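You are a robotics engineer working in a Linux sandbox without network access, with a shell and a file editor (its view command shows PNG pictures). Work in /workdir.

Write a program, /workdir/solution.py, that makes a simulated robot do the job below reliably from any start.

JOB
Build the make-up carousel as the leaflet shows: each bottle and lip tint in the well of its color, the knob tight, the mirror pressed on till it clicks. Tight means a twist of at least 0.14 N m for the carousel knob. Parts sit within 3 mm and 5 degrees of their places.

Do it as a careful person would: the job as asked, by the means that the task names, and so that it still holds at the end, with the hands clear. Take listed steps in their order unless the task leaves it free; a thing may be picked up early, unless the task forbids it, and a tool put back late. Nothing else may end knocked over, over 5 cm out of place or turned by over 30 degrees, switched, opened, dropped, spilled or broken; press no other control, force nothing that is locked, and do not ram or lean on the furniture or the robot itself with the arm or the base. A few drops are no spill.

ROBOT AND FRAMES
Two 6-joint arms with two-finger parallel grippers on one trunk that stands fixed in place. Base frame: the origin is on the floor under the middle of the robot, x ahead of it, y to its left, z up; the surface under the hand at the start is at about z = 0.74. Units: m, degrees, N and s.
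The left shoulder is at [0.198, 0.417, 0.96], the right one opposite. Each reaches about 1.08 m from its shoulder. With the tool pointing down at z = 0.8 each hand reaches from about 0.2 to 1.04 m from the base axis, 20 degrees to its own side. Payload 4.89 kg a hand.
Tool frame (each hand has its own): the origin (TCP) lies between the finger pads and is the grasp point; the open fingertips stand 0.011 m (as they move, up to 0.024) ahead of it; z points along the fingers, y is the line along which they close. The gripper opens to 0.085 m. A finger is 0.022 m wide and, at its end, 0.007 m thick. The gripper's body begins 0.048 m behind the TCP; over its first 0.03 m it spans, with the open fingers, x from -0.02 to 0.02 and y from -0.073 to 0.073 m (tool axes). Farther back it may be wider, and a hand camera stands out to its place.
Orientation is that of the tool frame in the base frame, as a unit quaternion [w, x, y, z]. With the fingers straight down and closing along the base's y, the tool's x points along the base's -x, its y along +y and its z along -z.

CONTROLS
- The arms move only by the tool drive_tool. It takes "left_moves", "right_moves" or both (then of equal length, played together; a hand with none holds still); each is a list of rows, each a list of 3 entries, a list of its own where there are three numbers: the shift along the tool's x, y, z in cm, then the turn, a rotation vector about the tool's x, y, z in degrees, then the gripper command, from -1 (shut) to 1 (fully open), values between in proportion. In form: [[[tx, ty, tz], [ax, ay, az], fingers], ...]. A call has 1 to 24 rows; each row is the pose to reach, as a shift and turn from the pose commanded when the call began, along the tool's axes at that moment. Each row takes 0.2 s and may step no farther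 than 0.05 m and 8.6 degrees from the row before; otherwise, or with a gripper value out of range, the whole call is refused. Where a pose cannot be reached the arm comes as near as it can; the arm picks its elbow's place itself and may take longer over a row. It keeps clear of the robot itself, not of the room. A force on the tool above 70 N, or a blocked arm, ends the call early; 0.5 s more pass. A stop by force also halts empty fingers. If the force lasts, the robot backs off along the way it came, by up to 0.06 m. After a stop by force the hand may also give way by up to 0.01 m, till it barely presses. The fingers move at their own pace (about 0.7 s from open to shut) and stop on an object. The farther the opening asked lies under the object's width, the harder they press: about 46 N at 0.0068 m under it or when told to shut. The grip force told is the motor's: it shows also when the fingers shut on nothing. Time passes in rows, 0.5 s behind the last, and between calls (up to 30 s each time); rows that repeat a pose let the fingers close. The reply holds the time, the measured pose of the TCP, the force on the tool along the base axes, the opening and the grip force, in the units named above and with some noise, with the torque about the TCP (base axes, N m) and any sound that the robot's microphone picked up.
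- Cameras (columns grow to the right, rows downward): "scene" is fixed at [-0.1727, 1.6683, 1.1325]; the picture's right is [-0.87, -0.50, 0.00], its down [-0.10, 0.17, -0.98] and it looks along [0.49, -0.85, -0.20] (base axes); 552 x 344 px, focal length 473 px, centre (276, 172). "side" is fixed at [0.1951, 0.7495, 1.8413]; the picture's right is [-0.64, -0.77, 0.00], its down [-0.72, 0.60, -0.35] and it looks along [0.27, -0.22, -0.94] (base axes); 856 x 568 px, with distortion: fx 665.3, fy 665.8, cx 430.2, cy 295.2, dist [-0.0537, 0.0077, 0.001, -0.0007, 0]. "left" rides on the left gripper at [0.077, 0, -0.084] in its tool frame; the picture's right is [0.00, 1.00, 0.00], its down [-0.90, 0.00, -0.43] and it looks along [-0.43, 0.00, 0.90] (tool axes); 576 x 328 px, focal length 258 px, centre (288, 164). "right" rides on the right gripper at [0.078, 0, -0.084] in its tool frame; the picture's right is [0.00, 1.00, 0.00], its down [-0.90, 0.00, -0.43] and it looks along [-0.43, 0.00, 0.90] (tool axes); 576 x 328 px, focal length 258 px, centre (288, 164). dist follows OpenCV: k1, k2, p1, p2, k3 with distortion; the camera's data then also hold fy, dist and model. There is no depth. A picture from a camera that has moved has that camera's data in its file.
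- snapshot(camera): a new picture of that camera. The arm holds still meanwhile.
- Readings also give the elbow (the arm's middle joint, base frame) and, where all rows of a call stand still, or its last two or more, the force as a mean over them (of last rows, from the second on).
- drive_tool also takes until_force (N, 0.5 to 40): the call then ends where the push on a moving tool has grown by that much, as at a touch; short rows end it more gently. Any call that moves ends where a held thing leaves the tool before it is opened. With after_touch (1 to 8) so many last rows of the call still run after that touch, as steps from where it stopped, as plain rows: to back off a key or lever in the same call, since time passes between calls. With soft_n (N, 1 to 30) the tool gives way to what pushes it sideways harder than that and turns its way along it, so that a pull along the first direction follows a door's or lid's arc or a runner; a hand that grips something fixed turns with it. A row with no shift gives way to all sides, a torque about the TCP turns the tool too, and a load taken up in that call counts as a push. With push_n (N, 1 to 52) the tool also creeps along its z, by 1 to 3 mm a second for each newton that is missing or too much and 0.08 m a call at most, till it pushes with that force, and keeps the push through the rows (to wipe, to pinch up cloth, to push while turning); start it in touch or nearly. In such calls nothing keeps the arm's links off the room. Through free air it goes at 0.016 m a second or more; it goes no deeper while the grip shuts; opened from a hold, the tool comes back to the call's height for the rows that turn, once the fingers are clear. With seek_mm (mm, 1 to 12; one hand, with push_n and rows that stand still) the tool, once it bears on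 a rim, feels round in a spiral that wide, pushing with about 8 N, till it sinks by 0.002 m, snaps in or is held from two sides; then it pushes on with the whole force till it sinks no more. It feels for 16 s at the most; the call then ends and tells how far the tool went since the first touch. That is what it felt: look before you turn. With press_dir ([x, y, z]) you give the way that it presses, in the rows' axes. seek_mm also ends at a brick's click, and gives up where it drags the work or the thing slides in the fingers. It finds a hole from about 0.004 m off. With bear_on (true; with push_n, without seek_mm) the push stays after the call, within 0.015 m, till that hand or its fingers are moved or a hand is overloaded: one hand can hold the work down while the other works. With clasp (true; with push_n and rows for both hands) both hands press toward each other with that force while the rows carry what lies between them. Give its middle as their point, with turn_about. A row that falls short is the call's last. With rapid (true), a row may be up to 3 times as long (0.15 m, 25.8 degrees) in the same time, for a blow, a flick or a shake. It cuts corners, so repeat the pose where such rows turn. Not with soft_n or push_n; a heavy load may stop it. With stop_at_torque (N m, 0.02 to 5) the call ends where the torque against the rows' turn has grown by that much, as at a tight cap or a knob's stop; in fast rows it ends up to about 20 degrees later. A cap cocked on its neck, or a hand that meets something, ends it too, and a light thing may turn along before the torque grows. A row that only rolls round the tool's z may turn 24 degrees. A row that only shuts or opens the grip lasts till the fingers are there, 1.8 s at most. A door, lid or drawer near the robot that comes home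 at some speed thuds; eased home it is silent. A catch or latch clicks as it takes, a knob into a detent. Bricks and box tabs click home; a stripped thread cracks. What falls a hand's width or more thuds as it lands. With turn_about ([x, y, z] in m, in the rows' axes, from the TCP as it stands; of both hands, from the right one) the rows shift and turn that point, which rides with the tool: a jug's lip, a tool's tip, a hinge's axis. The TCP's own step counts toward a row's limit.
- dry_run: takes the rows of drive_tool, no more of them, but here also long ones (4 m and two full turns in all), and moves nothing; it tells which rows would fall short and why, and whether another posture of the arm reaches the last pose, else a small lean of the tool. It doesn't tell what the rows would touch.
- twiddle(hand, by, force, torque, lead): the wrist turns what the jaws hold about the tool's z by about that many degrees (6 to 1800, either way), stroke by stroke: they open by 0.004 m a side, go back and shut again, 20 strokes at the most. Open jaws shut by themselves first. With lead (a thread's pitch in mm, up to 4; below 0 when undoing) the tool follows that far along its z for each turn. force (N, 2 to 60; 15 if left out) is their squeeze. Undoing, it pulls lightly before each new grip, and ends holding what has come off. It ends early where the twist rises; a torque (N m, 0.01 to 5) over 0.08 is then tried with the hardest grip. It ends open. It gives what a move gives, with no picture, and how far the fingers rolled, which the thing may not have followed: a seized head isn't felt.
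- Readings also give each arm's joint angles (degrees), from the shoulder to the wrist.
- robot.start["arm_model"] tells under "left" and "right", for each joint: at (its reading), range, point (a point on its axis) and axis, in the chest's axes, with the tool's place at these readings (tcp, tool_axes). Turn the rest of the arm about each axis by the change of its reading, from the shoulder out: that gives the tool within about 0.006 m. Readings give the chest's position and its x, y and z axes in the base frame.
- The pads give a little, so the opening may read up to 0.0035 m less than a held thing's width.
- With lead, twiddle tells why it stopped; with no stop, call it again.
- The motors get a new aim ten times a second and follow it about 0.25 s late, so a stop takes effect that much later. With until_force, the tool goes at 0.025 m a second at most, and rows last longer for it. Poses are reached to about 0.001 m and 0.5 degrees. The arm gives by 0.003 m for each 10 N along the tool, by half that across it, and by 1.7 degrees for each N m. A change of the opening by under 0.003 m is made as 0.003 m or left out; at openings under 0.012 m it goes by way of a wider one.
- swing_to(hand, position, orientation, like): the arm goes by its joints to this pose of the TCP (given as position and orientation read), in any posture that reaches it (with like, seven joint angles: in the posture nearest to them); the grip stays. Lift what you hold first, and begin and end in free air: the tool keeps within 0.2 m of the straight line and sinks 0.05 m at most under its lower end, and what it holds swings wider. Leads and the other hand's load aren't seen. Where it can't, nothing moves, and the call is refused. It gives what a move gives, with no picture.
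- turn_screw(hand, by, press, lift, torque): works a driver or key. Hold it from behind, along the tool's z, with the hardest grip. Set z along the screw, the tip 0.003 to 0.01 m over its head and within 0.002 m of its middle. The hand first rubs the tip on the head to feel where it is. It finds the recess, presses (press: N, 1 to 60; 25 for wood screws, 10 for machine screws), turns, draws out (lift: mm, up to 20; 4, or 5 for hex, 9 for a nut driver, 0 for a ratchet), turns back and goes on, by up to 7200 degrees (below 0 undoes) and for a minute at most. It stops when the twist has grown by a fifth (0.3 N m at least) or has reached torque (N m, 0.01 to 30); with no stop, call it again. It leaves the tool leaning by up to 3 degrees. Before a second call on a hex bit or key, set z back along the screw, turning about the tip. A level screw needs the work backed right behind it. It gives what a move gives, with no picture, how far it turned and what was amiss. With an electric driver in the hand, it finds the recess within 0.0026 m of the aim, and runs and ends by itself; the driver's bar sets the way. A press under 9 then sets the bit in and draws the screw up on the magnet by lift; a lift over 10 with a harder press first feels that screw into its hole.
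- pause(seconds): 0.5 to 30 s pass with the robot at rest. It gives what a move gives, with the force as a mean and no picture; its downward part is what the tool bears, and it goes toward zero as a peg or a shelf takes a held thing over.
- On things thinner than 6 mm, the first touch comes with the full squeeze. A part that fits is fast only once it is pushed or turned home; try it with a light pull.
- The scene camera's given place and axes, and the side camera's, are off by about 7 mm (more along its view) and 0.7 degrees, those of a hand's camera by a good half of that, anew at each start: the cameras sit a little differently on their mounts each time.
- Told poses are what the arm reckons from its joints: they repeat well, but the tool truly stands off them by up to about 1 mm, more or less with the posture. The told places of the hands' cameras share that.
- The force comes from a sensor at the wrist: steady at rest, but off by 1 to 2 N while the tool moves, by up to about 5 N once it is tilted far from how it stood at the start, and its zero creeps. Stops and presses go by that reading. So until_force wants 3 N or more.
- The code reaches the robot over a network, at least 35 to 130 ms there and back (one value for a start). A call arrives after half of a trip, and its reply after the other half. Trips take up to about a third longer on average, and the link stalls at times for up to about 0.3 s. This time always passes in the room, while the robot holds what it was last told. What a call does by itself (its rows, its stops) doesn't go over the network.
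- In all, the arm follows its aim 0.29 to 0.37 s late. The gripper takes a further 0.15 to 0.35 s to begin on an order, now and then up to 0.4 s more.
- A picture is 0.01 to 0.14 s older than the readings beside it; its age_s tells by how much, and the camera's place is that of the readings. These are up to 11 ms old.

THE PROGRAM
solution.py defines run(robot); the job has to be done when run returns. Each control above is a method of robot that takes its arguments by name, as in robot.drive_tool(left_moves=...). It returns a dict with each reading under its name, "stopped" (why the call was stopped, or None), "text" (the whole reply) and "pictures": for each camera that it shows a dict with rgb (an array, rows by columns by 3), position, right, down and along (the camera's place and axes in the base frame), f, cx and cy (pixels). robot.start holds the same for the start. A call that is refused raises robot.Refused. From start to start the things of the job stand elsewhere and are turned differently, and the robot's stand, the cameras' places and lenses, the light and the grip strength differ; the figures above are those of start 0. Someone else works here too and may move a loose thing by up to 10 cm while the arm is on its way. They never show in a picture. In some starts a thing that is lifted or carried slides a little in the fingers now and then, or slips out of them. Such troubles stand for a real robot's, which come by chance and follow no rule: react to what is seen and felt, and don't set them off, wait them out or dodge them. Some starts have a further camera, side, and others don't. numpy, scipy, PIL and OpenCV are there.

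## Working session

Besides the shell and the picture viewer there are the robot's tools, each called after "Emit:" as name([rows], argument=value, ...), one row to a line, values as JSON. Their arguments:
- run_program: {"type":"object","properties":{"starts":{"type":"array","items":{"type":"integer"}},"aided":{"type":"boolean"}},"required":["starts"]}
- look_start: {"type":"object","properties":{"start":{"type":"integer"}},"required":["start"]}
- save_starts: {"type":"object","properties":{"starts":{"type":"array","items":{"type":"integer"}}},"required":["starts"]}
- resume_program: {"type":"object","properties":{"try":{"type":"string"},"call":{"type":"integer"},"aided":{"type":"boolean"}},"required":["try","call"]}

Start 0 reads:
time_s: 0.0
left_position: [0.2066, 0.9239, 1.0312]
left_orientation: [0.0, 0.0, 1.0, 0.0]
left_contact_force: [0.0, 0.0, 0.0]
left_ft_torque: [0.0, 0.0, 0.0]
left_width: 0.0852
left_grip_force: 0.0
left_joint angles: [-88.6, 4.2, 0.0, 102.2, 106.5, 90.0, -88.6]
left_elbow: [0.0682, 0.451, 1.3841]
right_position: [0.4714, 0.0443, 1.0048]
right_orientation: [0.0, -0.001, 1.0, 0.0]
right_contact_force: [0.0, 0.0, 0.0]
right_ft_torque: [0.0, 0.0, 0.0]
right_width: 0.0852
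right_grip_force: 0.1
right_joint angles: [36.0, 18.1, 0.0, 89.3, 107.4, 90.0, 35.9]
right_elbow: [0.162, -0.337, 1.3639]
chest position: [0.0, -0.0002, 0.9601]
chest axes: [[1.0, -0.0004, 0.0], [0.0004, 1.0, 0.0], [0.0, 0.0, 1.0]]
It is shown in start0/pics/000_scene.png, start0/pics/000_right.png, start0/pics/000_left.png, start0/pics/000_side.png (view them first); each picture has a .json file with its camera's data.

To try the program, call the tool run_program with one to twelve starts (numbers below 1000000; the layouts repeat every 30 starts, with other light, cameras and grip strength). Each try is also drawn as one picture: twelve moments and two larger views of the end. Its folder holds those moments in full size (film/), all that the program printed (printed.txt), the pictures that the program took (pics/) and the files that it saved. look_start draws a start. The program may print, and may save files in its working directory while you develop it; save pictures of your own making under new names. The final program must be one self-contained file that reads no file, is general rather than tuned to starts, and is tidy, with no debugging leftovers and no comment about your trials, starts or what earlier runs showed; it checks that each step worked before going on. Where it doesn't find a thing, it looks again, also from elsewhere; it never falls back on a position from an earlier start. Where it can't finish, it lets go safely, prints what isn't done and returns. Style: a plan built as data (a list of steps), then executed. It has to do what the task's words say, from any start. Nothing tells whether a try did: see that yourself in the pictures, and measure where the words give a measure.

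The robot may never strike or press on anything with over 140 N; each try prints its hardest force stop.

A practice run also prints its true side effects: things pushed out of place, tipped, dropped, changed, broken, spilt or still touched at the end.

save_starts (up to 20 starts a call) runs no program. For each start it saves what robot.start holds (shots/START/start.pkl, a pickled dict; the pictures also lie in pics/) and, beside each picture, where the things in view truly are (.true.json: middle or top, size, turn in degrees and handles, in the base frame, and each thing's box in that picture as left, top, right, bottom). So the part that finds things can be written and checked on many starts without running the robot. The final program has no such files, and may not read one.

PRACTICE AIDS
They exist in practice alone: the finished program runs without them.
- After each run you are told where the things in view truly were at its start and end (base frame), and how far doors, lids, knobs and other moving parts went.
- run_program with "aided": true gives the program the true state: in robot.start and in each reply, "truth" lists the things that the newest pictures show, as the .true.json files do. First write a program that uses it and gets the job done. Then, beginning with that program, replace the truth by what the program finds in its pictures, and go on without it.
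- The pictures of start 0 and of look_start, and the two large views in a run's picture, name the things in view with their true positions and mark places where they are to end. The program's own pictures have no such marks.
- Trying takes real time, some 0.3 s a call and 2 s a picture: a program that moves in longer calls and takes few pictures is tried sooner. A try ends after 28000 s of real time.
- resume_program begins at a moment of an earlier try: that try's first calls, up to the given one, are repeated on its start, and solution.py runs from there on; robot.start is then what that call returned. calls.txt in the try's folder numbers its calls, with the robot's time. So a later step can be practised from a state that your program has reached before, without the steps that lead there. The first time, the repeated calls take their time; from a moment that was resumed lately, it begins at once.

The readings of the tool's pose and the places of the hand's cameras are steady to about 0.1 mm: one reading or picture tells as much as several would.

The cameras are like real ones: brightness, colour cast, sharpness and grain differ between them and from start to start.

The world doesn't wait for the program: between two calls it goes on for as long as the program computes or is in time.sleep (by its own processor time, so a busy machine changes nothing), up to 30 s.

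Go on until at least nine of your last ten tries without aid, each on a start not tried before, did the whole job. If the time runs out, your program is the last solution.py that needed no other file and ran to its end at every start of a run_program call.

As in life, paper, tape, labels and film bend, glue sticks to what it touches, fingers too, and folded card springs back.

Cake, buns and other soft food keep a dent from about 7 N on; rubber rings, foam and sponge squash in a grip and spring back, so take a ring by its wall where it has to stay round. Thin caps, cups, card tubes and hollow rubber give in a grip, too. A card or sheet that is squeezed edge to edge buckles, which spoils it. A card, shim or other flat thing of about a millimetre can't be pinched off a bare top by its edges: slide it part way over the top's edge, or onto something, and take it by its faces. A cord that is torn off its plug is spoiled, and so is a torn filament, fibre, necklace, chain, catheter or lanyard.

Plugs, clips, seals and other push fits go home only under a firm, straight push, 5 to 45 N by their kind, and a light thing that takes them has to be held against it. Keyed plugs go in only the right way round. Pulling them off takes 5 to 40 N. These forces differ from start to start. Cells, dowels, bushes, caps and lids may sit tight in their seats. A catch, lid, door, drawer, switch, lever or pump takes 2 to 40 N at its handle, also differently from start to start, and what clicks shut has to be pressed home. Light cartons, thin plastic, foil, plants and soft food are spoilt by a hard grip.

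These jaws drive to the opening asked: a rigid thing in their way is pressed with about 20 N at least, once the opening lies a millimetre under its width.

```bash
cd /workdir; ls -laR . | head -50; for f in start0/pics/*.json; do echo $f; cat $f; echo; done; nproc; python3 -V
```

```text
.:
total 16
drwxr-xr-x  4 agent agent 4096 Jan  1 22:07 .
drwxr-xr-x 22 root  root  4096 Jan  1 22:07 ..
drwxr-xr-x  2 agent agent 4096 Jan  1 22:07 pics
drwxr-xr-x  3 agent agent 4096 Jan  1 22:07 start0

./pics:
total 8
drwxr-xr-x 2 agent agent 4096 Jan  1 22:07 .
drwxr-xr-x 4 agent agent 4096 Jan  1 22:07 ..

./start0:
total 12
drwxr-xr-x 3 agent agent 4096 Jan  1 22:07 .
drwxr-xr-x 4 agent agent 4096 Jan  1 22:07 ..
drwxr-xr-x 2 agent agent 4096 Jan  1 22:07 pics

./start0/pics:
total 1612
drwxr-xr-x 2 agent agent   4096 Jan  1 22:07 .
drwxr-xr-x 3 agent agent   4096 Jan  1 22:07 ..
-rw-r--r-- 1 agent agent    194 Jan  1  1970 000_left.json
-rw-r--r-- 1 agent agent 292381 Jan  1  1970 000_left.png
-rw-r--r-- 1 agent agent    191 Jan  1  1970 000_right.json
-rw-r--r-- 1 agent agent 264921 Jan  1  1970 000_right.png
-rw-r--r-- 1 agent agent    200 Jan  1  1970 000_scene.json
-rw-r--r-- 1 agent agent 322657 Jan  1  1970 000_scene.png
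-rw-r--r-- 1 agent agent    277 Jan  1  1970 000_side.json
-rw-r--r-- 1 agent agent 738344 Jan  1  1970 000_side.png
start0/pics/000_left.json
{"position": [0.1294, 0.9243, 1.1155], "right": [0.0005, 1.0, 0.002], "down": [0.9023, -0.0013, 0.4311], "along": [0.4311, 0.0015, -0.9023], "f": 257.5, "cx": 288.0, "cy": 164.0, "age_s": 0.045}
start0/pics/000_right.json
{"position": [0.3916, 0.0442, 1.0881], "right": [-0.0021, 1.0, 0.0013], "down": [0.902, 0.0014, 0.4316], "along": [0.4316, 0.002, -0.902], "f": 257.5, "cx": 288.0, "cy": 164.0, "age_s": 0.05}
start0/pics/000_scene.json
{"position": [-0.1727, 1.6683, 1.1325], "right": [-0.8679, -0.4967, 0.0], "down": [-0.0983, 0.1717, -0.9802], "along": [0.4869, -0.8508, -0.1978], "f": 472.6, "cx": 276.0, "cy": 172.0, "age_s": 0.027}
start0/pics/000_side.json
{"position": [0.1951, 0.7495, 1.8413], "right": [-0.6399, -0.7685, 0.0], "down": [-0.7204, 0.5998, -0.3482], "along": [0.2676, -0.2228, -0.9374], "f": 665.3, "cx": 430.2, "cy": 295.2, "fy": 665.8, "dist": [-0.0537, 0.0077, 0.001, -0.0007, 0], "model": "radial", "age_s": 0.023}
2
Python 3.13.15
```

View /workdir/start0/pics/000_scene.png

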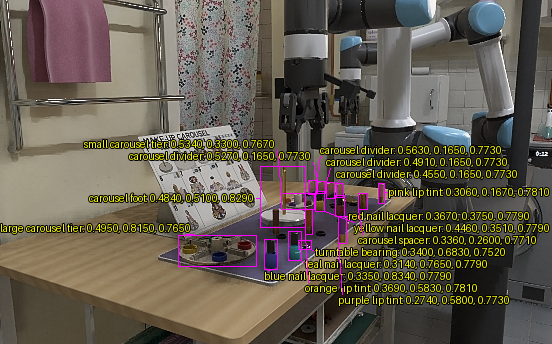

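View /workdir/start0/pics/000_right.png

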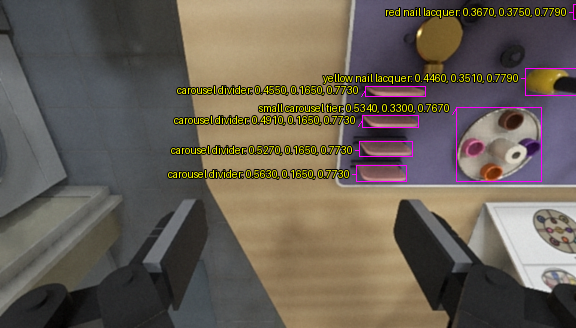

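View /workdir/start0/pics/000_left.png

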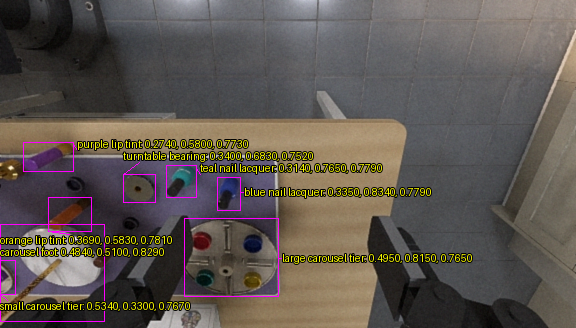

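View /workdir/start0/pics/000_side.png

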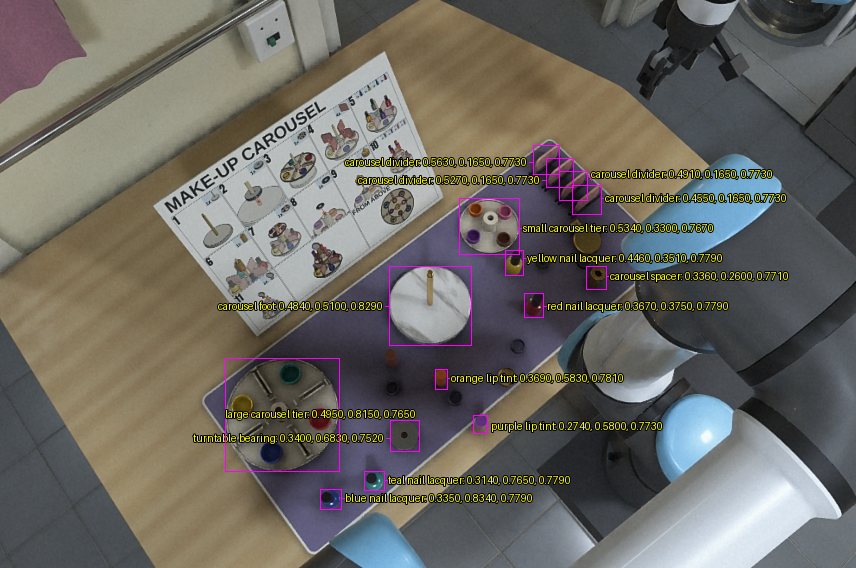

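Emit:
save_starts(starts=[0,1,2,3,4,5,6,7,8,9,10,11,12,13,14,15,16,17,18,19])

```text
shots/0: start.pkl, pics/000_scene.true.json, pics/000_right.true.json, pics/000_left.true.json, pics/000_side.true.json
shots/1: start.pkl, pics/000_scene.true.json, pics/000_right.true.json, pics/000_left.true.json, pics/000_side.true.json
shots/2: start.pkl, pics/000_scene.true.json, pics/000_right.true.json, pics/000_left.true.json, pics/000_side.true.json
shots/3: start.pkl, pics/000_scene.true.json, pics/000_right.true.json, pics/000_left.true.json, pics/000_side.true.json
shots/4: start.pkl, pics/000_scene.true.json, pics/000_right.true.json, pics/000_left.true.json, pics/000_side.true.json
shots/5: start.pkl, pics/000_scene.true.json, pics/000_right.true.json, pics/000_left.true.json, pics/000_side.true.json
shots/6: start.pkl, pics/000_scene.true.json, pics/000_right.true.json, pics/000_left.true.json, pics/000_side.true.json
shots/7: start.pkl, pics/000_scene.true.json, pics/000_right.true.json, pics/000_left.true.json, pics/000_side.true.json
shots/8: start.pkl, pics/000_scene.true.json, pics/000_right.true.json, pics/000_left.true.json, pics/000_side.true.json
shots/9: start.pkl, pics/000_scene.true.json, pics/000_right.true.json, pics/000_left.true.json, pics/000_side.true.json
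shots/10: start.pkl, pics/000_scene.true.json, pics/000_right.true.json, pics/000_left.true.json, pics/000_side.true.json
shots/11: start.pkl, pics/000_scene.true.json, pics/000_right.true.json, pics/000_left.true.json, pics/000_side.true.json
shots/12: start.pkl, pics/000_scene.true.json, pics/000_right.true.json, pics/000_left.true.json, pics/000_side.true.json
shots/13: start.pkl, pics/000_scene.true.json, pics/000_right.true.json, pics/000_left.true.json, pics/000_side.true.json
shots/14: start.pkl, pics/000_scene.true.json, pics/000_right.true.json, pics/000_left.true.json, pics/000_side.true.json
shots/15: start.pkl, pics/000_scene.true.json, pics/000_right.true.json, pics/000_left.true.json, pics/000_side.true.json
shots/16: start.pkl, pics/000_scene.true.json, pics/000_right.true.json, pics/000_left.true.json, pics/000_side.true.json
shots/17: start.pkl, pics/000_scene.true.json, pics/000_right.true.json, pics/000_left.true.json, pics/000_side.true.json
shots/18: start.pkl, pics/000_scene.true.json, pics/000_right.true.json, pics/000_left.true.json, pics/000_side.true.json
shots/19: start.pkl, pics/000_scene.true.json, pics/000_right.true.json, pics/000_left.true.json, pics/000_side.true.json
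```

```bash
cd /workdir; ls -la shots/0 shots/0/pics; for f in shots/0/pics/*.true.json; do echo $f; cat $f; echo; done; python3 -c "
import pickle
d=pickle.load(open('shots/0/start.pkl','rb'))
for k,v in d.items():
    if k=='pictures':
        for c,p in v.items(): print(c,{a:(b.shape if hasattr(b,'shape') and b.ndim>1 else b) for a,b in p.items()})
    else: print(k,v)
"; pip list 2>/dev/null; free -g
```

```text
shots/0:
total 3108
drwxr-xr-x  3 agent agent    4096 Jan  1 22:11 .
drwxr-xr-x 22 agent agent    4096 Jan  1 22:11 ..
drwxr-xr-x  2 agent agent    4096 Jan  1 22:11 pics
-rw-r--r--  1 agent agent 3167015 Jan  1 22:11 start.pkl

shots/0/pics:
total 1612
drwxr-xr-x 2 agent agent   4096 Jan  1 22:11 .
drwxr-xr-x 3 agent agent   4096 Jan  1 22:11 ..
-rw-r--r-- 1 agent agent    194 Jan  1  1970 000_left.json
-rw-r--r-- 1 agent agent 296955 Jan  1  1970 000_left.png
-rw-r--r-- 1 agent agent   2621 Jan  1  1970 000_left.true.json
-rw-r--r-- 1 agent agent    191 Jan  1  1970 000_right.json
-rw-r--r-- 1 agent agent 261461 Jan  1  1970 000_right.png
-rw-r--r-- 1 agent agent   2594 Jan  1  1970 000_right.true.json
-rw-r--r-- 1 agent agent    200 Jan  1  1970 000_scene.json
-rw-r--r-- 1 agent agent 305499 Jan  1  1970 000_scene.png
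-rw-r--r-- 1 agent agent   2862 Jan  1  1970 000_scene.true.json
-rw-r--r-- 1 agent agent    277 Jan  1  1970 000_side.json
-rw-r--r-- 1 agent agent 740961 Jan  1  1970 000_side.png
-rw-r--r-- 1 agent agent   2833 Jan  1  1970 000_side.true.json
shots/0/pics/000_left.true.json
{"time_s": 0.0, "things": [{"name": "carousel foot", "centre": [0.484, 0.51, 0.829], "size": [0.14, 0.14, 0.162], "yaw": -90.0, "tilt": 0, "foot_top_z": [0.748, 0.909], "box": [0, 224, 104, 321]}, {"name": "turntable bearing", "centre": [0.34, 0.683, 0.752], "size": [0.048, 0.048, 0.009], "yaw": 145.0, "tilt": 0, "foot_top_z": [0.748, 0.757], "box": [123, 174, 155, 202]}, {"name": "large carousel tier", "centre": [0.495, 0.815, 0.765], "size": [0.184, 0.184, 0.034], "yaw": 176.0, "tilt": 0, "foot_top_z": [0.748, 0.782], "box": [184, 218, 278, 296]}, {"name": "carousel divider", "centre": [0.455, 0.165, 0.773], "size": [0.056, 0.004, 0.05], "yaw": -90.0, "tilt": 0, "foot_top_z": [0.748, 0.798]}, {"name": "carousel divider", "centre": [0.491, 0.165, 0.773], "size": [0.056, 0.004, 0.05], "yaw": -90.0, "tilt": 0, "foot_top_z": [0.748, 0.798]}, {"name": "carousel divider", "centre": [0.527, 0.165, 0.773], "size": [0.056, 0.004, 0.05], "yaw": -90.0, "tilt": 0, "foot_top_z": [0.748, 0.798]}, {"name": "carousel divider", "centre": [0.563, 0.165, 0.773], "size": [0.056, 0.004, 0.05], "yaw": -90.0, "tilt": 0, "foot_top_z": [0.748, 0.798]}, {"name": "red nail lacquer", "centre": [0.367, 0.375, 0.779], "size": [0.028, 0.028, 0.062], "yaw": -21.0, "tilt": 0, "foot_top_z": [0.748, 0.81]}, {"name": "teal nail lacquer", "centre": [0.314, 0.765, 0.779], "size": [0.028, 0.028, 0.062], "yaw": -95.0, "tilt": 0, "foot_top_z": [0.748, 0.81], "box": [166, 165, 196, 197]}, {"name": "yellow nail lacquer", "centre": [0.446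, 0.351, 0.779], "size": [0.028, 0.028, 0.062], "yaw": 84.0, "tilt": 0, "foot_top_z": [0.748, 0.81]}, {"name": "blue nail lacquer", "centre": [0.335, 0.834, 0.779], "size": [0.028, 0.028, 0.062], "yaw": 4.0, "tilt": 0, "foot_top_z": [0.748, 0.81], "box": [217, 177, 240, 210]}, {"name": "carousel spacer", "centre": [0.336, 0.26, 0.771], "size": [0.026, 0.026, 0.046], "yaw": -168.0, "tilt": 0, "foot_top_z": [0.748, 0.794]}, {"name": "small carousel tier", "centre": [0.534, 0.33, 0.767], "size": [0.108, 0.108, 0.038], "yaw": -90.0, "tilt": 0, "foot_top_z": [0.748, 0.786], "box": [0, 260, 15, 294]}, {"name": "pink lip tint", "centre": [0.306, 0.167, 0.781], "size": [0.018, 0.018, 0.066], "yaw": -139.0, "tilt": 0, "foot_top_z": [0.748, 0.814]}, {"name": "orange lip tint", "centre": [0.369, 0.583, 0.781], "size": [0.018, 0.018, 0.066], "yaw": 164.0, "tilt": 0, "foot_top_z": [0.748, 0.814], "box": [48, 197, 91, 231]}, {"name": "purple lip tint", "centre": [0.274, 0.58, 0.773], "size": [0.018, 0.018, 0.066], "yaw": -145.0, "tilt": 0, "foot_top_z": [0.74, 0.806], "box": [23, 142, 73, 171]}]}
shots/0/pics/000_right.true.json
{"time_s": 0.0, "things": [{"name": "carousel foot", "centre": [0.484, 0.51, 0.829], "size": [0.14, 0.14, 0.162], "yaw": -90.0, "tilt": 0, "foot_top_z": [0.748, 0.909]}, {"name": "turntable bearing", "centre": [0.34, 0.683, 0.752], "size": [0.048, 0.048, 0.009], "yaw": 145.0, "tilt": 0, "foot_top_z": [0.748, 0.757]}, {"name": "large carousel tier", "centre": [0.495, 0.815, 0.765], "size": [0.184, 0.184, 0.034], "yaw": 176.0, "tilt": 0, "foot_top_z": [0.748, 0.782]}, {"name": "carousel divider", "centre": [0.455, 0.165, 0.773], "size": [0.056, 0.004, 0.05], "yaw": -90.0, "tilt": 0, "foot_top_z": [0.748, 0.798], "box": [365, 86, 425, 96]}, {"name": "carousel divider",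 "centre": [0.491, 0.165, 0.773], "size": [0.056, 0.004, 0.05], "yaw": -90.0, "tilt": 0, "foot_top_z": [0.748, 0.798], "box": [362, 115, 418, 127]}, {"name": "carousel divider", "centre": [0.527, 0.165, 0.773], "size": [0.056, 0.004, 0.05], "yaw": -90.0, "tilt": 0, "foot_top_z": [0.748, 0.798], "box": [359, 141, 412, 156]}, {"name": "carousel divider", "centre": [0.563, 0.165, 0.773], "size": [0.056, 0.004, 0.05], "yaw": -90.0, "tilt": 0, "foot_top_z": [0.748, 0.798], "box": [356, 165, 406, 181]}, {"name": "red nail lacquer", "centre": [0.367, 0.375, 0.779], "size": [0.028, 0.028, 0.062], "yaw": -21.0, "tilt": 0, "foot_top_z": [0.748, 0.81], "box": [573, 4, 576, 19]}, {"name": "teal nail lacquer", "centre": [0.314, 0.765, 0.779], "size": [0.028, 0.028, 0.062], "yaw": -95.0, "tilt": 0, "foot_top_z": [0.748, 0.81]}, {"name": "yellow nail lacquer", "centre": [0.446, 0.351, 0.779], "size": [0.028, 0.028, 0.062], "yaw": 84.0, "tilt": 0, "foot_top_z": [0.748, 0.81], "box": [525, 68, 576, 95]}, {"name": "blue nail lacquer", "centre": [0.335, 0.834, 0.779], "size": [0.028, 0.028, 0.062], "yaw": 4.0, "tilt": 0, "foot_top_z": [0.748, 0.81]}, {"name": "carousel spacer", "centre": [0.336, 0.26, 0.771], "size": [0.026, 0.026, 0.046], "yaw": -168.0, "tilt": 0, "foot_top_z": [0.748, 0.794]}, {"name": "small carousel tier", "centre": [0.534, 0.33, 0.767], "size": [0.108, 0.108, 0.038], "yaw": -90.0, "tilt": 0, "foot_top_z": [0.748, 0.786], "box": [456, 107, 541, 181]}, {"name": "pink lip tint", "centre": [0.306, 0.167, 0.781], "size": [0.018, 0.018, 0.066], "yaw": -139.0, "tilt": 0, "foot_top_z": [0.748, 0.814]}, {"name": "orange lip tint", "centre": [0.369, 0.583, 0.781], "size": [0.018, 0.018, 0.066], "yaw": 164.0, "tilt": 0, "foot_top_z": [0.748, 0.814]}, {"name": "purple lip tint",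 "centre": [0.274, 0.58, 0.773], "size": [0.018, 0.018, 0.066], "yaw": -145.0, "tilt": 0, "foot_top_z": [0.74, 0.806]}]}
shots/0/pics/000_scene.true.json
{"time_s": 0.0, "things": [{"name": "carousel foot", "centre": [0.484, 0.51, 0.829], "size": [0.14, 0.14, 0.162], "yaw": -90.0, "tilt": 0, "foot_top_z": [0.748, 0.909], "box": [260, 166, 305, 227]}, {"name": "turntable bearing", "centre": [0.34, 0.683, 0.752], "size": [0.048, 0.048, 0.009], "yaw": 145.0, "tilt": 0, "foot_top_z": [0.748, 0.757], "box": [298, 240, 311, 249]}, {"name": "large carousel tier", "centre": [0.495, 0.815, 0.765], "size": [0.184, 0.184, 0.034], "yaw": 176.0, "tilt": 0, "foot_top_z": [0.748, 0.782], "box": [178, 235, 256, 266]}, {"name": "carousel divider", "centre": [0.455, 0.165, 0.773], "size": [0.056, 0.004, 0.05], "yaw": -90.0, "tilt": 0, "foot_top_z": [0.748, 0.798], "box": [336, 183, 343, 197]}, {"name": "carousel divider", "centre": [0.491, 0.165, 0.773], "size": [0.056, 0.004, 0.05], "yaw": -90.0, "tilt": 0, "foot_top_z": [0.748, 0.798], "box": [326, 182, 334, 198]}, {"name": "carousel divider", "centre": [0.527, 0.165, 0.773], "size": [0.056, 0.004, 0.05], "yaw": -90.0, "tilt": 0, "foot_top_z": [0.748, 0.798], "box": [317, 181, 325, 193]}, {"name": "carousel divider", "centre": [0.563, 0.165, 0.773], "size": [0.056, 0.004, 0.05], "yaw": -90.0, "tilt": 0, "foot_top_z": [0.748, 0.798], "box": [308, 180, 316, 194]}, {"name": "red nail lacquer", "centre": [0.367, 0.375, 0.779], "size": [0.028, 0.028, 0.062], "yaw": -21.0, "tilt": 0, "foot_top_z": [0.748, 0.81], "box": [335, 195, 344, 216]}, {"name": "teal nail lacquer", "centre": [0.314, 0.765, 0.779], "size": [0.028, 0.028, 0.062], "yaw": -95.0, "tilt": 0, "foot_top_z": [0.748, 0.81], "box": [288, 231, 301, 260]}, {"name": "yellow nail lacquer",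 "centre": [0.446, 0.351, 0.779], "size": [0.028, 0.028, 0.062], "yaw": 84.0, "tilt": 0, "foot_top_z": [0.748, 0.81], "box": [315, 191, 324, 211]}, {"name": "blue nail lacquer", "centre": [0.335, 0.834, 0.779], "size": [0.028, 0.028, 0.062], "yaw": 4.0, "tilt": 0, "foot_top_z": [0.748, 0.81], "box": [264, 239, 277, 269]}, {"name": "carousel spacer", "centre": [0.336, 0.26, 0.771], "size": [0.026, 0.026, 0.046], "yaw": -168.0, "tilt": 0, "foot_top_z": [0.748, 0.794], "box": [358, 193, 367, 209]}, {"name": "small carousel tier", "centre": [0.534, 0.33, 0.767], "size": [0.108, 0.108, 0.038], "yaw": -90.0, "tilt": 0, "foot_top_z": [0.748, 0.786], "box": [281, 193, 314, 209]}, {"name": "pink lip tint", "centre": [0.306, 0.167, 0.781], "size": [0.018, 0.018, 0.066], "yaw": -139.0, "tilt": 0, "foot_top_z": [0.748, 0.814], "box": [378, 183, 384, 203]}, {"name": "orange lip tint", "centre": [0.369, 0.583, 0.781], "size": [0.018, 0.018, 0.066], "yaw": 164.0, "tilt": 0, "foot_top_z": [0.748, 0.814], "box": [305, 209, 312, 234]}, {"name": "purple lip tint", "centre": [0.274, 0.58, 0.773], "size": [0.018, 0.018, 0.066], "yaw": -145.0, "tilt": 0, "foot_top_z": [0.74, 0.806], "box": [338, 216, 346, 243]}]}
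shots/0/pics/000_side.true.json
{"time_s": 0.0, "things": [{"name": "carousel foot", "centre": [0.484, 0.51, 0.829], "size": [0.14, 0.14, 0.162], "yaw": -90.0, "tilt": 0, "foot_top_z": [0.748, 0.909], "box": [389, 266, 471, 345]}, {"name": "turntable bearing", "centre": [0.34, 0.683, 0.752], "size": [0.048, 0.048, 0.009], "yaw": 145.0, "tilt": 0, "foot_top_z": [0.748, 0.757], "box": [390, 420, 419, 451]}, {"name": "large carousel tier", "centre": [0.495, 0.815, 0.765], "size": [0.184, 0.184, 0.034], "yaw": 176.0, "tilt": 0, "foot_top_z": [0.748, 0.782], "box": [225, 358, 339, 471]}, {"name": "carousel divider", "centre": [0.455, 0.165, 0.773], "size": [0.056, 0.004, 0.05], "yaw": -90.0, "tilt": 0, "foot_top_z": [0.748, 0.798], "box": [572, 185, 601, 214]}, {"name": "carousel divider", "centre": [0.491, 0.165, 0.773], "size": [0.056, 0.004, 0.05], "yaw": -90.0, "tilt": 0, "foot_top_z": [0.748, 0.798], "box": [559, 171, 587, 200]}, {"name": "carousel divider", "centre": [0.527, 0.165, 0.773], "size": [0.056, 0.004, 0.05], "yaw": -90.0, "tilt": 0, "foot_top_z": [0.748, 0.798], "box": [546, 158, 573, 187]}, {"name": "carousel divider", "centre": [0.563, 0.165, 0.773], "size": [0.056, 0.004, 0.05], "yaw": -90.0, "tilt": 0, "foot_top_z": [0.748, 0.798], "box": [533, 145, 559, 174]}, {"name": "red nail lacquer", "centre": [0.367, 0.375, 0.779], "size": [0.028, 0.028, 0.062], "yaw": -21.0, "tilt": 0, "foot_top_z": [0.748, 0.81], "box": [524, 293, 543, 317]}, {"name": "teal nail lacquer", "centre": [0.314, 0.765, 0.779], "size": [0.028, 0.028, 0.062], "yaw": -95.0, "tilt": 0, "foot_top_z": [0.748, 0.81], "box": [364, 471, 384, 490]}, {"name": "yellow nail lacquer", "centre": [0.446, 0.351, 0.779], "size": [0.028, 0.028, 0.062], "yaw": 84.0, "tilt": 0, "foot_top_z": [0.748, 0.81],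 "box": [505, 250, 523, 275]}, {"name": "blue nail lacquer", "centre": [0.335, 0.834, 0.779], "size": [0.028, 0.028, 0.062], "yaw": 4.0, "tilt": 0, "foot_top_z": [0.748, 0.81], "box": [320, 489, 341, 509]}, {"name": "carousel spacer", "centre": [0.336, 0.26, 0.771], "size": [0.026, 0.026, 0.046], "yaw": -168.0, "tilt": 0, "foot_top_z": [0.748, 0.794], "box": [586, 266, 606, 289]}, {"name": "small carousel tier", "centre": [0.534, 0.33, 0.767], "size": [0.108, 0.108, 0.038], "yaw": -90.0, "tilt": 0, "foot_top_z": [0.748, 0.786], "box": [459, 198, 519, 254]}, {"name": "pink lip tint", "centre": [0.306, 0.167, 0.781], "size": [0.018, 0.018, 0.066], "yaw": -139.0, "tilt": 0, "foot_top_z": [0.748, 0.814]}, {"name": "orange lip tint", "centre": [0.369, 0.583, 0.781], "size": [0.018, 0.018, 0.066], "yaw": 164.0, "tilt": 0, "foot_top_z": [0.748, 0.814], "box": [435, 369, 447, 389]}, {"name": "purple lip tint", "centre": [0.274, 0.58, 0.773], "size": [0.018, 0.018, 0.066], "yaw": -145.0, "tilt": 0, "foot_top_z": [0.74, 0.806], "box": [473, 415, 487, 433]}]}
stopped None
text time_s: 0.0
left_position: [0.2066, 0.9239, 1.0312]
left_orientation: [0.0, 0.0, 1.0, 0.0]
left_contact_force: [0.0, 0.0, 0.0]
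left_ft_torque: [0.0, 0.0, 0.0]
left_width: 0.0852
left_grip_force: 0.0
left_joint angles: [-88.6, 4.2, 0.0, 102.2, 106.5, 90.0, -88.6]
left_elbow: [0.0682, 0.451, 1.3841]
right_position: [0.4714, 0.0443, 1.0048]
right_orientation: [0.0, -0.001, 1.0, 0.0]
right_contact_force: [0.0, 0.0, 0.0]
right_ft_torque: [0.0, 0.0, 0.0]
right_width: 0.0852
right_grip_force: 0.1
right_joint angles: [36.0, 18.1, 0.0, 89.3, 107.4, 90.0, 35.9]
right_elbow: [0.162, -0.337, 1.3639]
chest position: [0.0, -0.0002, 0.9601]
chest axes: [[1.0, -0.0004, 0.0], [0.0004, 1.0, 0.0], [0.0, 0.0, 1.0]]
time_s 0.0
left_position [0.2066, 0.9239, 1.0312]
left_orientation [0.0, 0.0, 1.0, 0.0]
left_contact_force [0.0, 0.0, 0.0]
left_ft_torque [0.0, 0.0, 0.0]
left_width 0.0852
left_grip_force 0.0
left_joint angles [-88.6, 4.2, 0.0, 102.2, 106.5, 90.0, -88.6]
left_elbow [0.0682, 0.451, 1.3841]
right_position [0.4714, 0.0443, 1.0048]
right_orientation [0.0, -0.001, 1.0, 0.0]
right_contact_force [0.0, 0.0, 0.0]
right_ft_torque [0.0, 0.0, 0.0]
right_width 0.0852
right_grip_force 0.1
right_joint angles [36.0, 18.1, 0.0, 89.3, 107.4, 90.0, 35.9]
right_elbow [0.162, -0.337, 1.3639]
chest position [0.0, -0.0002, 0.9601]
chest axes [[1.0, -0.0004, 0.0], [0.0004, 1.0, 0.0], [0.0, 0.0, 1.0]]
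scene {'position': array([-0.1727,  1.6683,  1.1325]), 'right': array([-0.8679, -0.4967,  0.    ]), 'down': array([-0.0983,  0.1717, -0.9802]), 'along': array([ 0.4869, -0.8508, -0.1978]), 'f': 472.6, 'cx': 276.0, 'cy': 172.0, 'age_s': 0.027, 'rgb': (344, 552, 3)}
right {'position': array([0.3916, 0.0442, 1.0881]), 'right': array([-0.0021,  1.    ,  0.0013]), 'down': array([0.902 , 0.0014, 0.4316]), 'along': array([ 0.4316,  0.002 , -0.902 ]), 'f': 257.5, 'cx': 288.0, 'cy': 164.0, 'age_s': 0.05, 'rgb': (328, 576, 3)}
left {'position': array([0.1294, 0.9243, 1.1155]), 'right': array([5.e-04, 1.e+00, 2.e-03]), 'down': array([ 0.9023, -0.0013,  0.4311]), 'along': array([ 0.4311,  0.0015, -0.9023]), 'f': 257.5, 'cx': 288.0, 'cy': 164.0, 'age_s': 0.045, 'rgb': (328, 576, 3)}
side {'position': array([0.1951, 0.7495, 1.8413]), 'right': array([-0.6399, -0.7685,  0.    ]), 'down': array([-0.7204,  0.5998, -0.3482]), 'along': array([ 0.2676, -0.2228, -0.9374]), 'f': 665.3, 'cx': 430.2, 'cy': 295.2, 'fy': 665.8, 'dist': array([-0.0537,  0.0077,  0.001 , -0.0007,  0.    ]), 'model': 'radial', 'age_s': 0.023, 'rgb': (568, 856, 3)}
arm_model {'left': {'at': [-88.62, 4.23, 0.0, 102.22, 106.45, 90.01, -88.65], 'range': [[-170.0, 170.0], [-95.0, 112.0], [0.0, 0.0], [2.0, 164.0], [-66.0, 273.0], [-170.0, 170.0], [-175.0, 175.0]], 'point': [[0.06, 0.42, 0.0], [0.198, 0.4167, 0.0], [0.198, 0.4167, 0.0], [0.0678, 0.4511, 0.4238], [0.0768, 0.827, 0.3129], [0.2037, 0.824, 0.3129], [0.2061, 0.9239, 0.2129]], 'axis': [[0.0, 0.0, -1.0], [-0.9997, 0.024, 0.0], [0.0, 0.0, 0.0], [-0.9997, 0.024, 0.0], [0.9997, -0.024, 0.0], [0.024, 0.9997, 0.0002], [0.0002, -0.0002, 1.0]], 'slides': [False, False, False, False, False, False, False], 'tcp': [0.2061, 0.924, 0.0708], 'tool_axes': [[-1.0, 0.0004, 0.0002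], [0.0004, 1.0, 0.0002], [-0.0002, 0.0002, -1.0]]}, 'right': {'at': [36.0, 18.08, 0.0, 89.31, 107.39, 90.03, 35.89], 'range': [[-170.0, 170.0], [-95.0, 112.0], [0.0, 0.0], [2.0, 164.0], [-66.0, 273.0], [-170.0, 170.0], [-175.0, 175.0]], 'point': [[0.06, -0.42, 0.0], [-0.0211, -0.3083, 0.0], [-0.0211, -0.3083, 0.0], [0.1626, -0.3368, 0.404], [0.4652, -0.117, 0.2869], [0.3906, -0.0142, 0.2869], [0.4716, 0.0445, 0.1869]], 'axis': [[0.0, 0.0, 1.0], [-0.5877, 0.8091, 0.0], [0.0, 0.0, 0.0], [-0.5877, 0.8091, 0.0], [0.5877, -0.8091, 0.0], [-0.8091, -0.5877, -0.0001], [0.0004, -0.0004, -1.0]], 'slides': [False, False, False, False, False, False, False], 'tcp': [0.4716, 0.0445, 0.0448], 'tool_axes': [[-1.0, -0.0018, -0.0004], [-0.0018, 1.0, -0.0004], [0.0004, -0.0004, -1.0]]}}
               total        used        free      shared  buff/cache   available
Mem:               3           0           3           0           0           3
Swap:              0           0           0
```

Emit:
save_starts(starts=[20,21,22,23,24,25,26,27,28,29])

```text
shots/20: start.pkl, pics/000_scene.true.json, pics/000_right.true.json, pics/000_left.true.json, pics/000_side.true.json
shots/21: start.pkl, pics/000_scene.true.json, pics/000_right.true.json, pics/000_left.true.json, pics/000_side.true.json
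shots/22: start.pkl, pics/000_scene.true.json, pics/000_right.true.json, pics/000_left.true.json, pics/000_side.true.json
shots/23: start.pkl, pics/000_scene.true.json, pics/000_right.true.json, pics/000_left.true.json, pics/000_side.true.json
shots/24: start.pkl, pics/000_scene.true.json, pics/000_right.true.json, pics/000_left.true.json, pics/000_side.true.json
shots/25: start.pkl, pics/000_scene.true.json, pics/000_right.true.json, pics/000_left.true.json, pics/000_side.true.json
shots/26: start.pkl, pics/000_scene.true.json, pics/000_right.true.json, pics/000_left.true.json, pics/000_side.true.json
shots/27: start.pkl, pics/000_scene.true.json, pics/000_right.true.json, pics/000_left.true.json, pics/000_side.true.json
shots/28: start.pkl, pics/000_scene.true.json, pics/000_right.true.json, pics/000_left.true.json, pics/000_side.true.json
shots/29: start.pkl, pics/000_scene.true.json, pics/000_right.true.json, pics/000_left.true.json, pics/000_side.true.json
```

```bash
cd /workdir; python3 -c "
import pickle,json,glob
import numpy as np
for s in range(30):
    d=pickle.load(open(f'shots/{s}/start.pkl','rb'))
    print(s, list(d['pictures']), d['left_position'], d['right_position'], d['chest position'], d['chest axes'][0])
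for s in [1,2,3]:
    t=json.load(open(f'shots/{s}/pics/000_scene.true.json'))
    print(s)
    for x in t['things']: print('  ',x['name'],x['centre'],x['size'],x['yaw'],x['tilt'],x['foot_top_z'])
"
python3 -c "
import cv2, numpy as np
ims=[cv2.imread(f'shots/{s}/pics/000_side.png') for s in range(6)]
for i in ims: print(i.shape)
im=ims[0]
cv2.imwrite('pics/a.png',cv2.resize(im[40:340,140:450],None,fx=4,fy=4,interpolation=cv2.INTER_CUBIC))
cv2.imwrite('pics/b.png',cv2.resize(im[130:560,190:660],None,fx=3,fy=3,interpolation=cv2.INTER_CUBIC))
"; python3 -c "import numpy, scipy, cv2, PIL; print(numpy.__version__, scipy.__version__, cv2.__version__, PIL.__version__)"; which gcc g++ cc; python3 -c "import matplotlib" 
```

```text
0 ['scene', 'right', 'left', 'side'] [0.2066, 0.9239, 1.0312] [0.4714, 0.0443, 1.0048] [0.0, -0.0002, 0.9601] [1.0, -0.0004, 0.0]
1 ['scene', 'right', 'left', 'side'] [0.5507, 0.4831, 1.029] [0.5576, -0.0583, 1.0086] [0.0001, 0.0, 0.96] [1.0, 0.0, 0.0]
2 ['scene', 'right', 'left', 'side'] [0.6266, 0.2108, 1.0117] [0.7217, -0.3033, 0.9948] [-0.0, 0.0001, 0.96] [1.0, 0.0, 0.0]
3 ['scene', 'right', 'left', 'side'] [0.3535, 0.5154, 1.0185] [0.4688, 0.0721, 1.0203] [-0.0001, -0.0002, 0.96] [1.0, -0.0004, 0.0]
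4 ['scene', 'right', 'left', 'side'] [0.6574, 0.2503, 1.0269] [0.5256, -0.1956, 1.0436] [-0.0001, 0.0, 0.9601] [1.0, 0.0, 0.0]
5 ['scene', 'right', 'left', 'side'] [0.5635, 0.2262, 1.0773] [0.5387, -0.2488, 1.0548] [0.0001, -0.0, 0.9598] [1.0, 0.0, 0.0]
6 ['scene', 'right', 'left', 'side'] [0.6375, 0.185, 0.9984] [0.6442, -0.3444, 1.0981] [-0.0, 0.0, 0.9599] [1.0, 0.0, 0.0]
7 ['scene', 'right', 'left', 'side'] [0.6665, 0.3863, 1.0497] [0.6059, -0.1625, 1.0222] [0.0001, -0.0001, 0.96] [1.0, 0.0, 0.0]
8 ['scene', 'right', 'left', 'side'] [0.3743, 0.4701, 1.013] [0.3849, 0.0466, 1.0948] [0.0001, 0.0001, 0.96] [1.0, 0.0, 0.0]
9 ['scene', 'right', 'left', 'side'] [0.6608, 0.411, 1.0998] [0.6029, -0.1087, 1.0224] [-0.0001, 0.0001, 0.9602] [1.0, 0.0, 0.0]
10 ['scene', 'right', 'left', 'side'] [0.5603, 0.3717, 1.043] [0.5573, -0.0613, 1.0371] [0.0001, 0.0002, 0.9601] [1.0, 0.0, 0.0]
11 ['scene', 'right', 'left', 'side'] [0.6543, 0.1576, 1.0253] [0.5419, -0.3025, 1.0537] [0.0, 0.0001, 0.9599] [1.0, 0.0, 0.0]
12 ['scene', 'right', 'left', 'side'] [0.5345, 0.1702, 1.0002] [0.5827, -0.357, 1.0398] [0.0, 0.0, 0.96] [1.0, 0.0, 0.0]
13 ['scene', 'right', 'left', 'side'] [0.628, 0.3623, 1.0073] [0.6709, -0.2102, 0.9962] [0.0001, -0.0, 0.96] [1.0, 0.0, 0.0]
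14 ['scene', 'right', 'left', 'side'] [0.5735, 0.409, 1.0405] [0.5476, -0.1193, 1.0094] [-0.0001, -0.0001, 0.9602] [1.0, 0.0, 0.0]
15 ['scene', 'right', 'left', 'side'] [0.6331, 0.1638, 1.0577] [0.5971, -0.335, 1.0172] [-0.0001, 0.0001, 0.9599] [1.0, 0.0, 0.0]
16 ['scene', 'right', 'left', 'side'] [0.3458, 0.4835, 1.047] [0.5604, 0.0052, 1.0015] [-0.0001, -0.0003, 0.9601] [1.0, 0.0, 0.0]
17 ['scene', 'right', 'left', 'side'] [0.6672, 0.3534, 1.0786] [0.6723, -0.245, 1.0609] [-0.0002, 0.0002, 0.9597] [1.0, 0.0, 0.0]
18 ['scene', 'right', 'left', 'side'] [0.2075, 0.9175, 1.0687] [0.5608, 0.0116, 0.9967] [0.0001, -0.0001, 0.96] [1.0, 0.0, 0.0]
19 ['scene', 'right', 'left', 'side'] [0.6201, 0.4149, 1.0163] [0.5477, -0.1203, 1.0972] [0.0001, -0.0, 0.96] [1.0, 0.0, 0.0]
20 ['scene', 'right', 'left', 'side'] [0.5654, 0.225, 1.0997] [0.5343, -0.1689, 1.0908] [-0.0001, 0.0, 0.96] [1.0, 0.0, 0.0]
21 ['scene', 'right', 'left', 'side'] [0.5209, 0.2066, 1.0791] [0.5043, -0.2456, 1.0489] [0.0001, 0.0001, 0.9601] [1.0, 0.0, 0.0]
22 ['scene', 'right', 'left', 'side'] [0.6273, 0.247, 1.0194] [0.538, -0.1579, 1.0917] [-0.0, -0.0001, 0.9599] [1.0, 0.0, 0.0]
23 ['scene', 'right', 'left', 'side'] [0.5304, 0.1814, 1.0649] [0.6674, -0.2646, 1.0661] [0.0001, 0.0001, 0.9602] [1.0, 0.0, 0.0]
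24 ['scene', 'right', 'left', 'side'] [0.448, 0.4666, 0.9966] [0.5608, 0.004, 1.0246] [-0.0002, -0.0001, 0.96] [1.0, 0.0, 0.0]
25 ['scene', 'right', 'left', 'side'] [0.2083, 0.9134, 1.0641] [0.4656, 0.0897, 1.0017] [-0.0001, -0.0, 0.9601] [1.0, -0.0004, 0.0]
26 ['scene', 'right', 'left', 'side'] [0.553, 0.2496, 1.0196] [0.6145, -0.244, 1.1012] [0.0001, 0.0002, 0.96] [1.0, 0.0, 0.0]
27 ['scene', 'right', 'left', 'side'] [0.2069, 0.9256, 1.0223] [0.4737, 0.0227, 1.1032] [-0.0001, -0.0001, 0.9602] [1.0, -0.0004, 0.0]
28 ['scene', 'right', 'left', 'side'] [0.6379, 0.3593, 0.9983] [0.6717, -0.223, 0.996] [0.0, -0.0001, 0.9599] [1.0, 0.0, 0.0]
29 ['scene', 'right', 'left', 'side'] [0.5657, 0.3917, 1.0033] [0.5484, -0.1167, 1.0067] [0.0, 0.0001, 0.96] [1.0, 0.0, 0.0]
1
   carousel foot [0.774, 0.16, 0.829] [0.14, 0.14, 0.162] -135.0 0 [0.748, 0.909]
   turntable bearing [0.735, 0.388, 0.752] [0.048, 0.048, 0.009] -163.0 0 [0.748, 0.757]
   large carousel tier [0.95, 0.315, 0.765] [0.184, 0.184, 0.034] -135.0 0 [0.748, 0.782]
   carousel divider [0.509, -0.064, 0.773] [0.056, 0.004, 0.05] -135.0 0 [0.748, 0.798]
   carousel divider [0.535, -0.089, 0.773] [0.056, 0.004, 0.05] -135.0 0 [0.748, 0.798]
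   carousel divider [0.56, -0.115, 0.773] [0.056, 0.004, 0.05] -135.0 0 [0.748, 0.798]
   carousel divider [0.585, -0.14, 0.773] [0.056, 0.004, 0.05] -135.0 0 [0.748, 0.798]
   red nail lacquer [0.675, 0.244, 0.779] [0.028, 0.028, 0.062] 154.0 0 [0.748, 0.81]
   teal nail lacquer [0.887, 0.516, 0.779] [0.028, 0.028, 0.062] 167.0 0 [0.748, 0.81]
   yellow nail lacquer [0.716, 0.283, 0.779] [0.028, 0.028, 0.062] -133.0 0 [0.748, 0.81]
   blue nail lacquer [0.876, 0.439, 0.779] [0.028, 0.028, 0.062] -135.0 0 [0.748, 0.81]
   carousel spacer [0.561, 0.006, 0.771] [0.026, 0.026, 0.046] -160.0 0 [0.748, 0.794]
   small carousel tier [0.682, -0.003, 0.767] [0.108, 0.108, 0.038] -135.0 0 [0.748, 0.786]
   pink lip tint [0.387, 0.017, 0.781] [0.018, 0.018, 0.066] 138.0 0 [0.748, 0.814]
   orange lip tint [0.615, 0.273, 0.781] [0.018, 0.018, 0.066] 146.0 0 [0.748, 0.814]
   purple lip tint [0.438, 0.074, 0.781] [0.018, 0.018, 0.066] -111.0 0 [0.748, 0.814]
2
   carousel foot [0.774, -0.052, 0.829] [0.14, 0.14, 0.162] -135.0 0 [0.748, 0.909]
   turntable bearing [0.721, 0.139, 0.752] [0.048, 0.048, 0.009] 104.0 0 [0.748, 0.757]
   large carousel tier [0.95, 0.103, 0.765] [0.184, 0.184, 0.034] -135.0 0 [0.748, 0.782]
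   carousel divider [0.509, -0.276, 0.773] [0.056, 0.004, 0.05] -135.0 0 [0.748, 0.798]
   carousel divider [0.535, -0.301, 0.773] [0.056, 0.004, 0.05] -135.0 0 [0.748, 0.798]
   carousel divider [0.56, -0.327, 0.773] [0.056, 0.004, 0.05] -135.0 0 [0.748, 0.798]
   carousel divider [0.585, -0.352, 0.773] [0.056, 0.004, 0.05] -135.0 0 [0.748, 0.798]
   red nail lacquer [0.617, 0.066, 0.779] [0.028, 0.028, 0.062] -177.0 0 [0.748, 0.81]
   teal nail lacquer [0.836, 0.267, 0.779] [0.028, 0.028, 0.062] 142.0 0 [0.748, 0.81]
   yellow nail lacquer [0.518, -0.042, 0.779] [0.028, 0.028, 0.062] 142.0 0 [0.748, 0.81]
   blue nail lacquer [0.948, 0.283, 0.779] [0.028, 0.028, 0.062] -61.0 0 [0.748, 0.81]
   carousel spacer [0.595, -0.032, 0.771] [0.026, 0.026, 0.046] -103.0 0 [0.748, 0.794]
   small carousel tier [0.66, -0.185, 0.767] [0.108, 0.108, 0.038] 135.0 0 [0.748, 0.786]
   pink lip tint [0.537, 0.008, 0.773] [0.018, 0.018, 0.066] 105.0 0 [0.74, 0.806]
   orange lip tint [0.697, 0.078, 0.781] [0.018, 0.018, 0.066] -144.0 0 [0.748, 0.814]
   purple lip tint [0.68, 0.026, 0.781] [0.018, 0.018, 0.066] 50.0 0 [0.748, 0.814]
3
   carousel foot [0.484, 0.46, 0.829] [0.14, 0.14, 0.162] -90.0 0 [0.748, 0.909]
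   turntable bearing [0.304, 0.601, 0.752] [0.048, 0.048, 0.009] -18.0 0 [0.748, 0.757]
   large carousel tier [0.499, 0.695, 0.765] [0.184, 0.184, 0.034] -90.0 0 [0.748, 0.782]
   carousel divider [0.455, 0.115, 0.773] [0.056, 0.004, 0.05] -90.0 0 [0.748, 0.798]
   carousel divider [0.491, 0.115, 0.773] [0.056, 0.004, 0.05] -90.0 0 [0.748, 0.798]
   carousel divider [0.527, 0.115, 0.773] [0.056, 0.004, 0.05] -90.0 0 [0.748, 0.798]
   carousel divider [0.563, 0.115, 0.773] [0.056, 0.004, 0.05] -90.0 0 [0.748, 0.798]
   red nail lacquer [0.326, 0.348, 0.779] [0.028, 0.028, 0.062] -33.0 0 [0.748, 0.81]
   teal nail lacquer [0.297, 0.677, 0.779] [0.028, 0.028, 0.062] 103.0 0 [0.748, 0.81]
   yellow nail lacquer [0.368, 0.221, 0.779] [0.028, 0.028, 0.062] -43.0 0 [0.748, 0.81]
   blue nail lacquer [0.338, 0.78, 0.779] [0.028, 0.028, 0.062] -176.0 0 [0.748, 0.81]
   carousel spacer [0.422, 0.21, 0.771] [0.026, 0.026, 0.046] -176.0 0 [0.748, 0.794]
   small carousel tier [0.534, 0.28, 0.767] [0.108, 0.108, 0.038] -90.0 0 [0.748, 0.786]
   pink lip tint [0.349, 0.411, 0.781] [0.018, 0.018, 0.066] -149.0 0 [0.748, 0.814]
   orange lip tint [0.289, 0.418, 0.781] [0.018, 0.018, 0.066] -59.0 0 [0.748, 0.814]
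   purple lip tint [0.373, 0.589, 0.781] [0.018, 0.018, 0.066] 74.0 0 [0.748, 0.814]
(568, 856, 3)
(568, 856, 3)
(568, 856, 3)
(568, 856, 3)
(568, 856, 3)
(568, 856, 3)
2.3.5 1.16.1 4.12.0 12.3.0which: no gcc in (/usr/local/sbin:/usr/local/bin:/usr/sbin:/usr/bin:/sbin:/bin)
which: no g++ in (/usr/local/sbin:/usr/local/bin:/usr/sbin:/usr/bin:/sbin:/bin)
which: no cc in (/usr/local/sbin:/usr/local/bin:/usr/sbin:/usr/bin:/sbin:/bin)
Traceback (most recent call last):
  File "<string>", line 1, in <module>
    import matplotlib
ModuleNotFoundError: No module named 'matplotlib'
```

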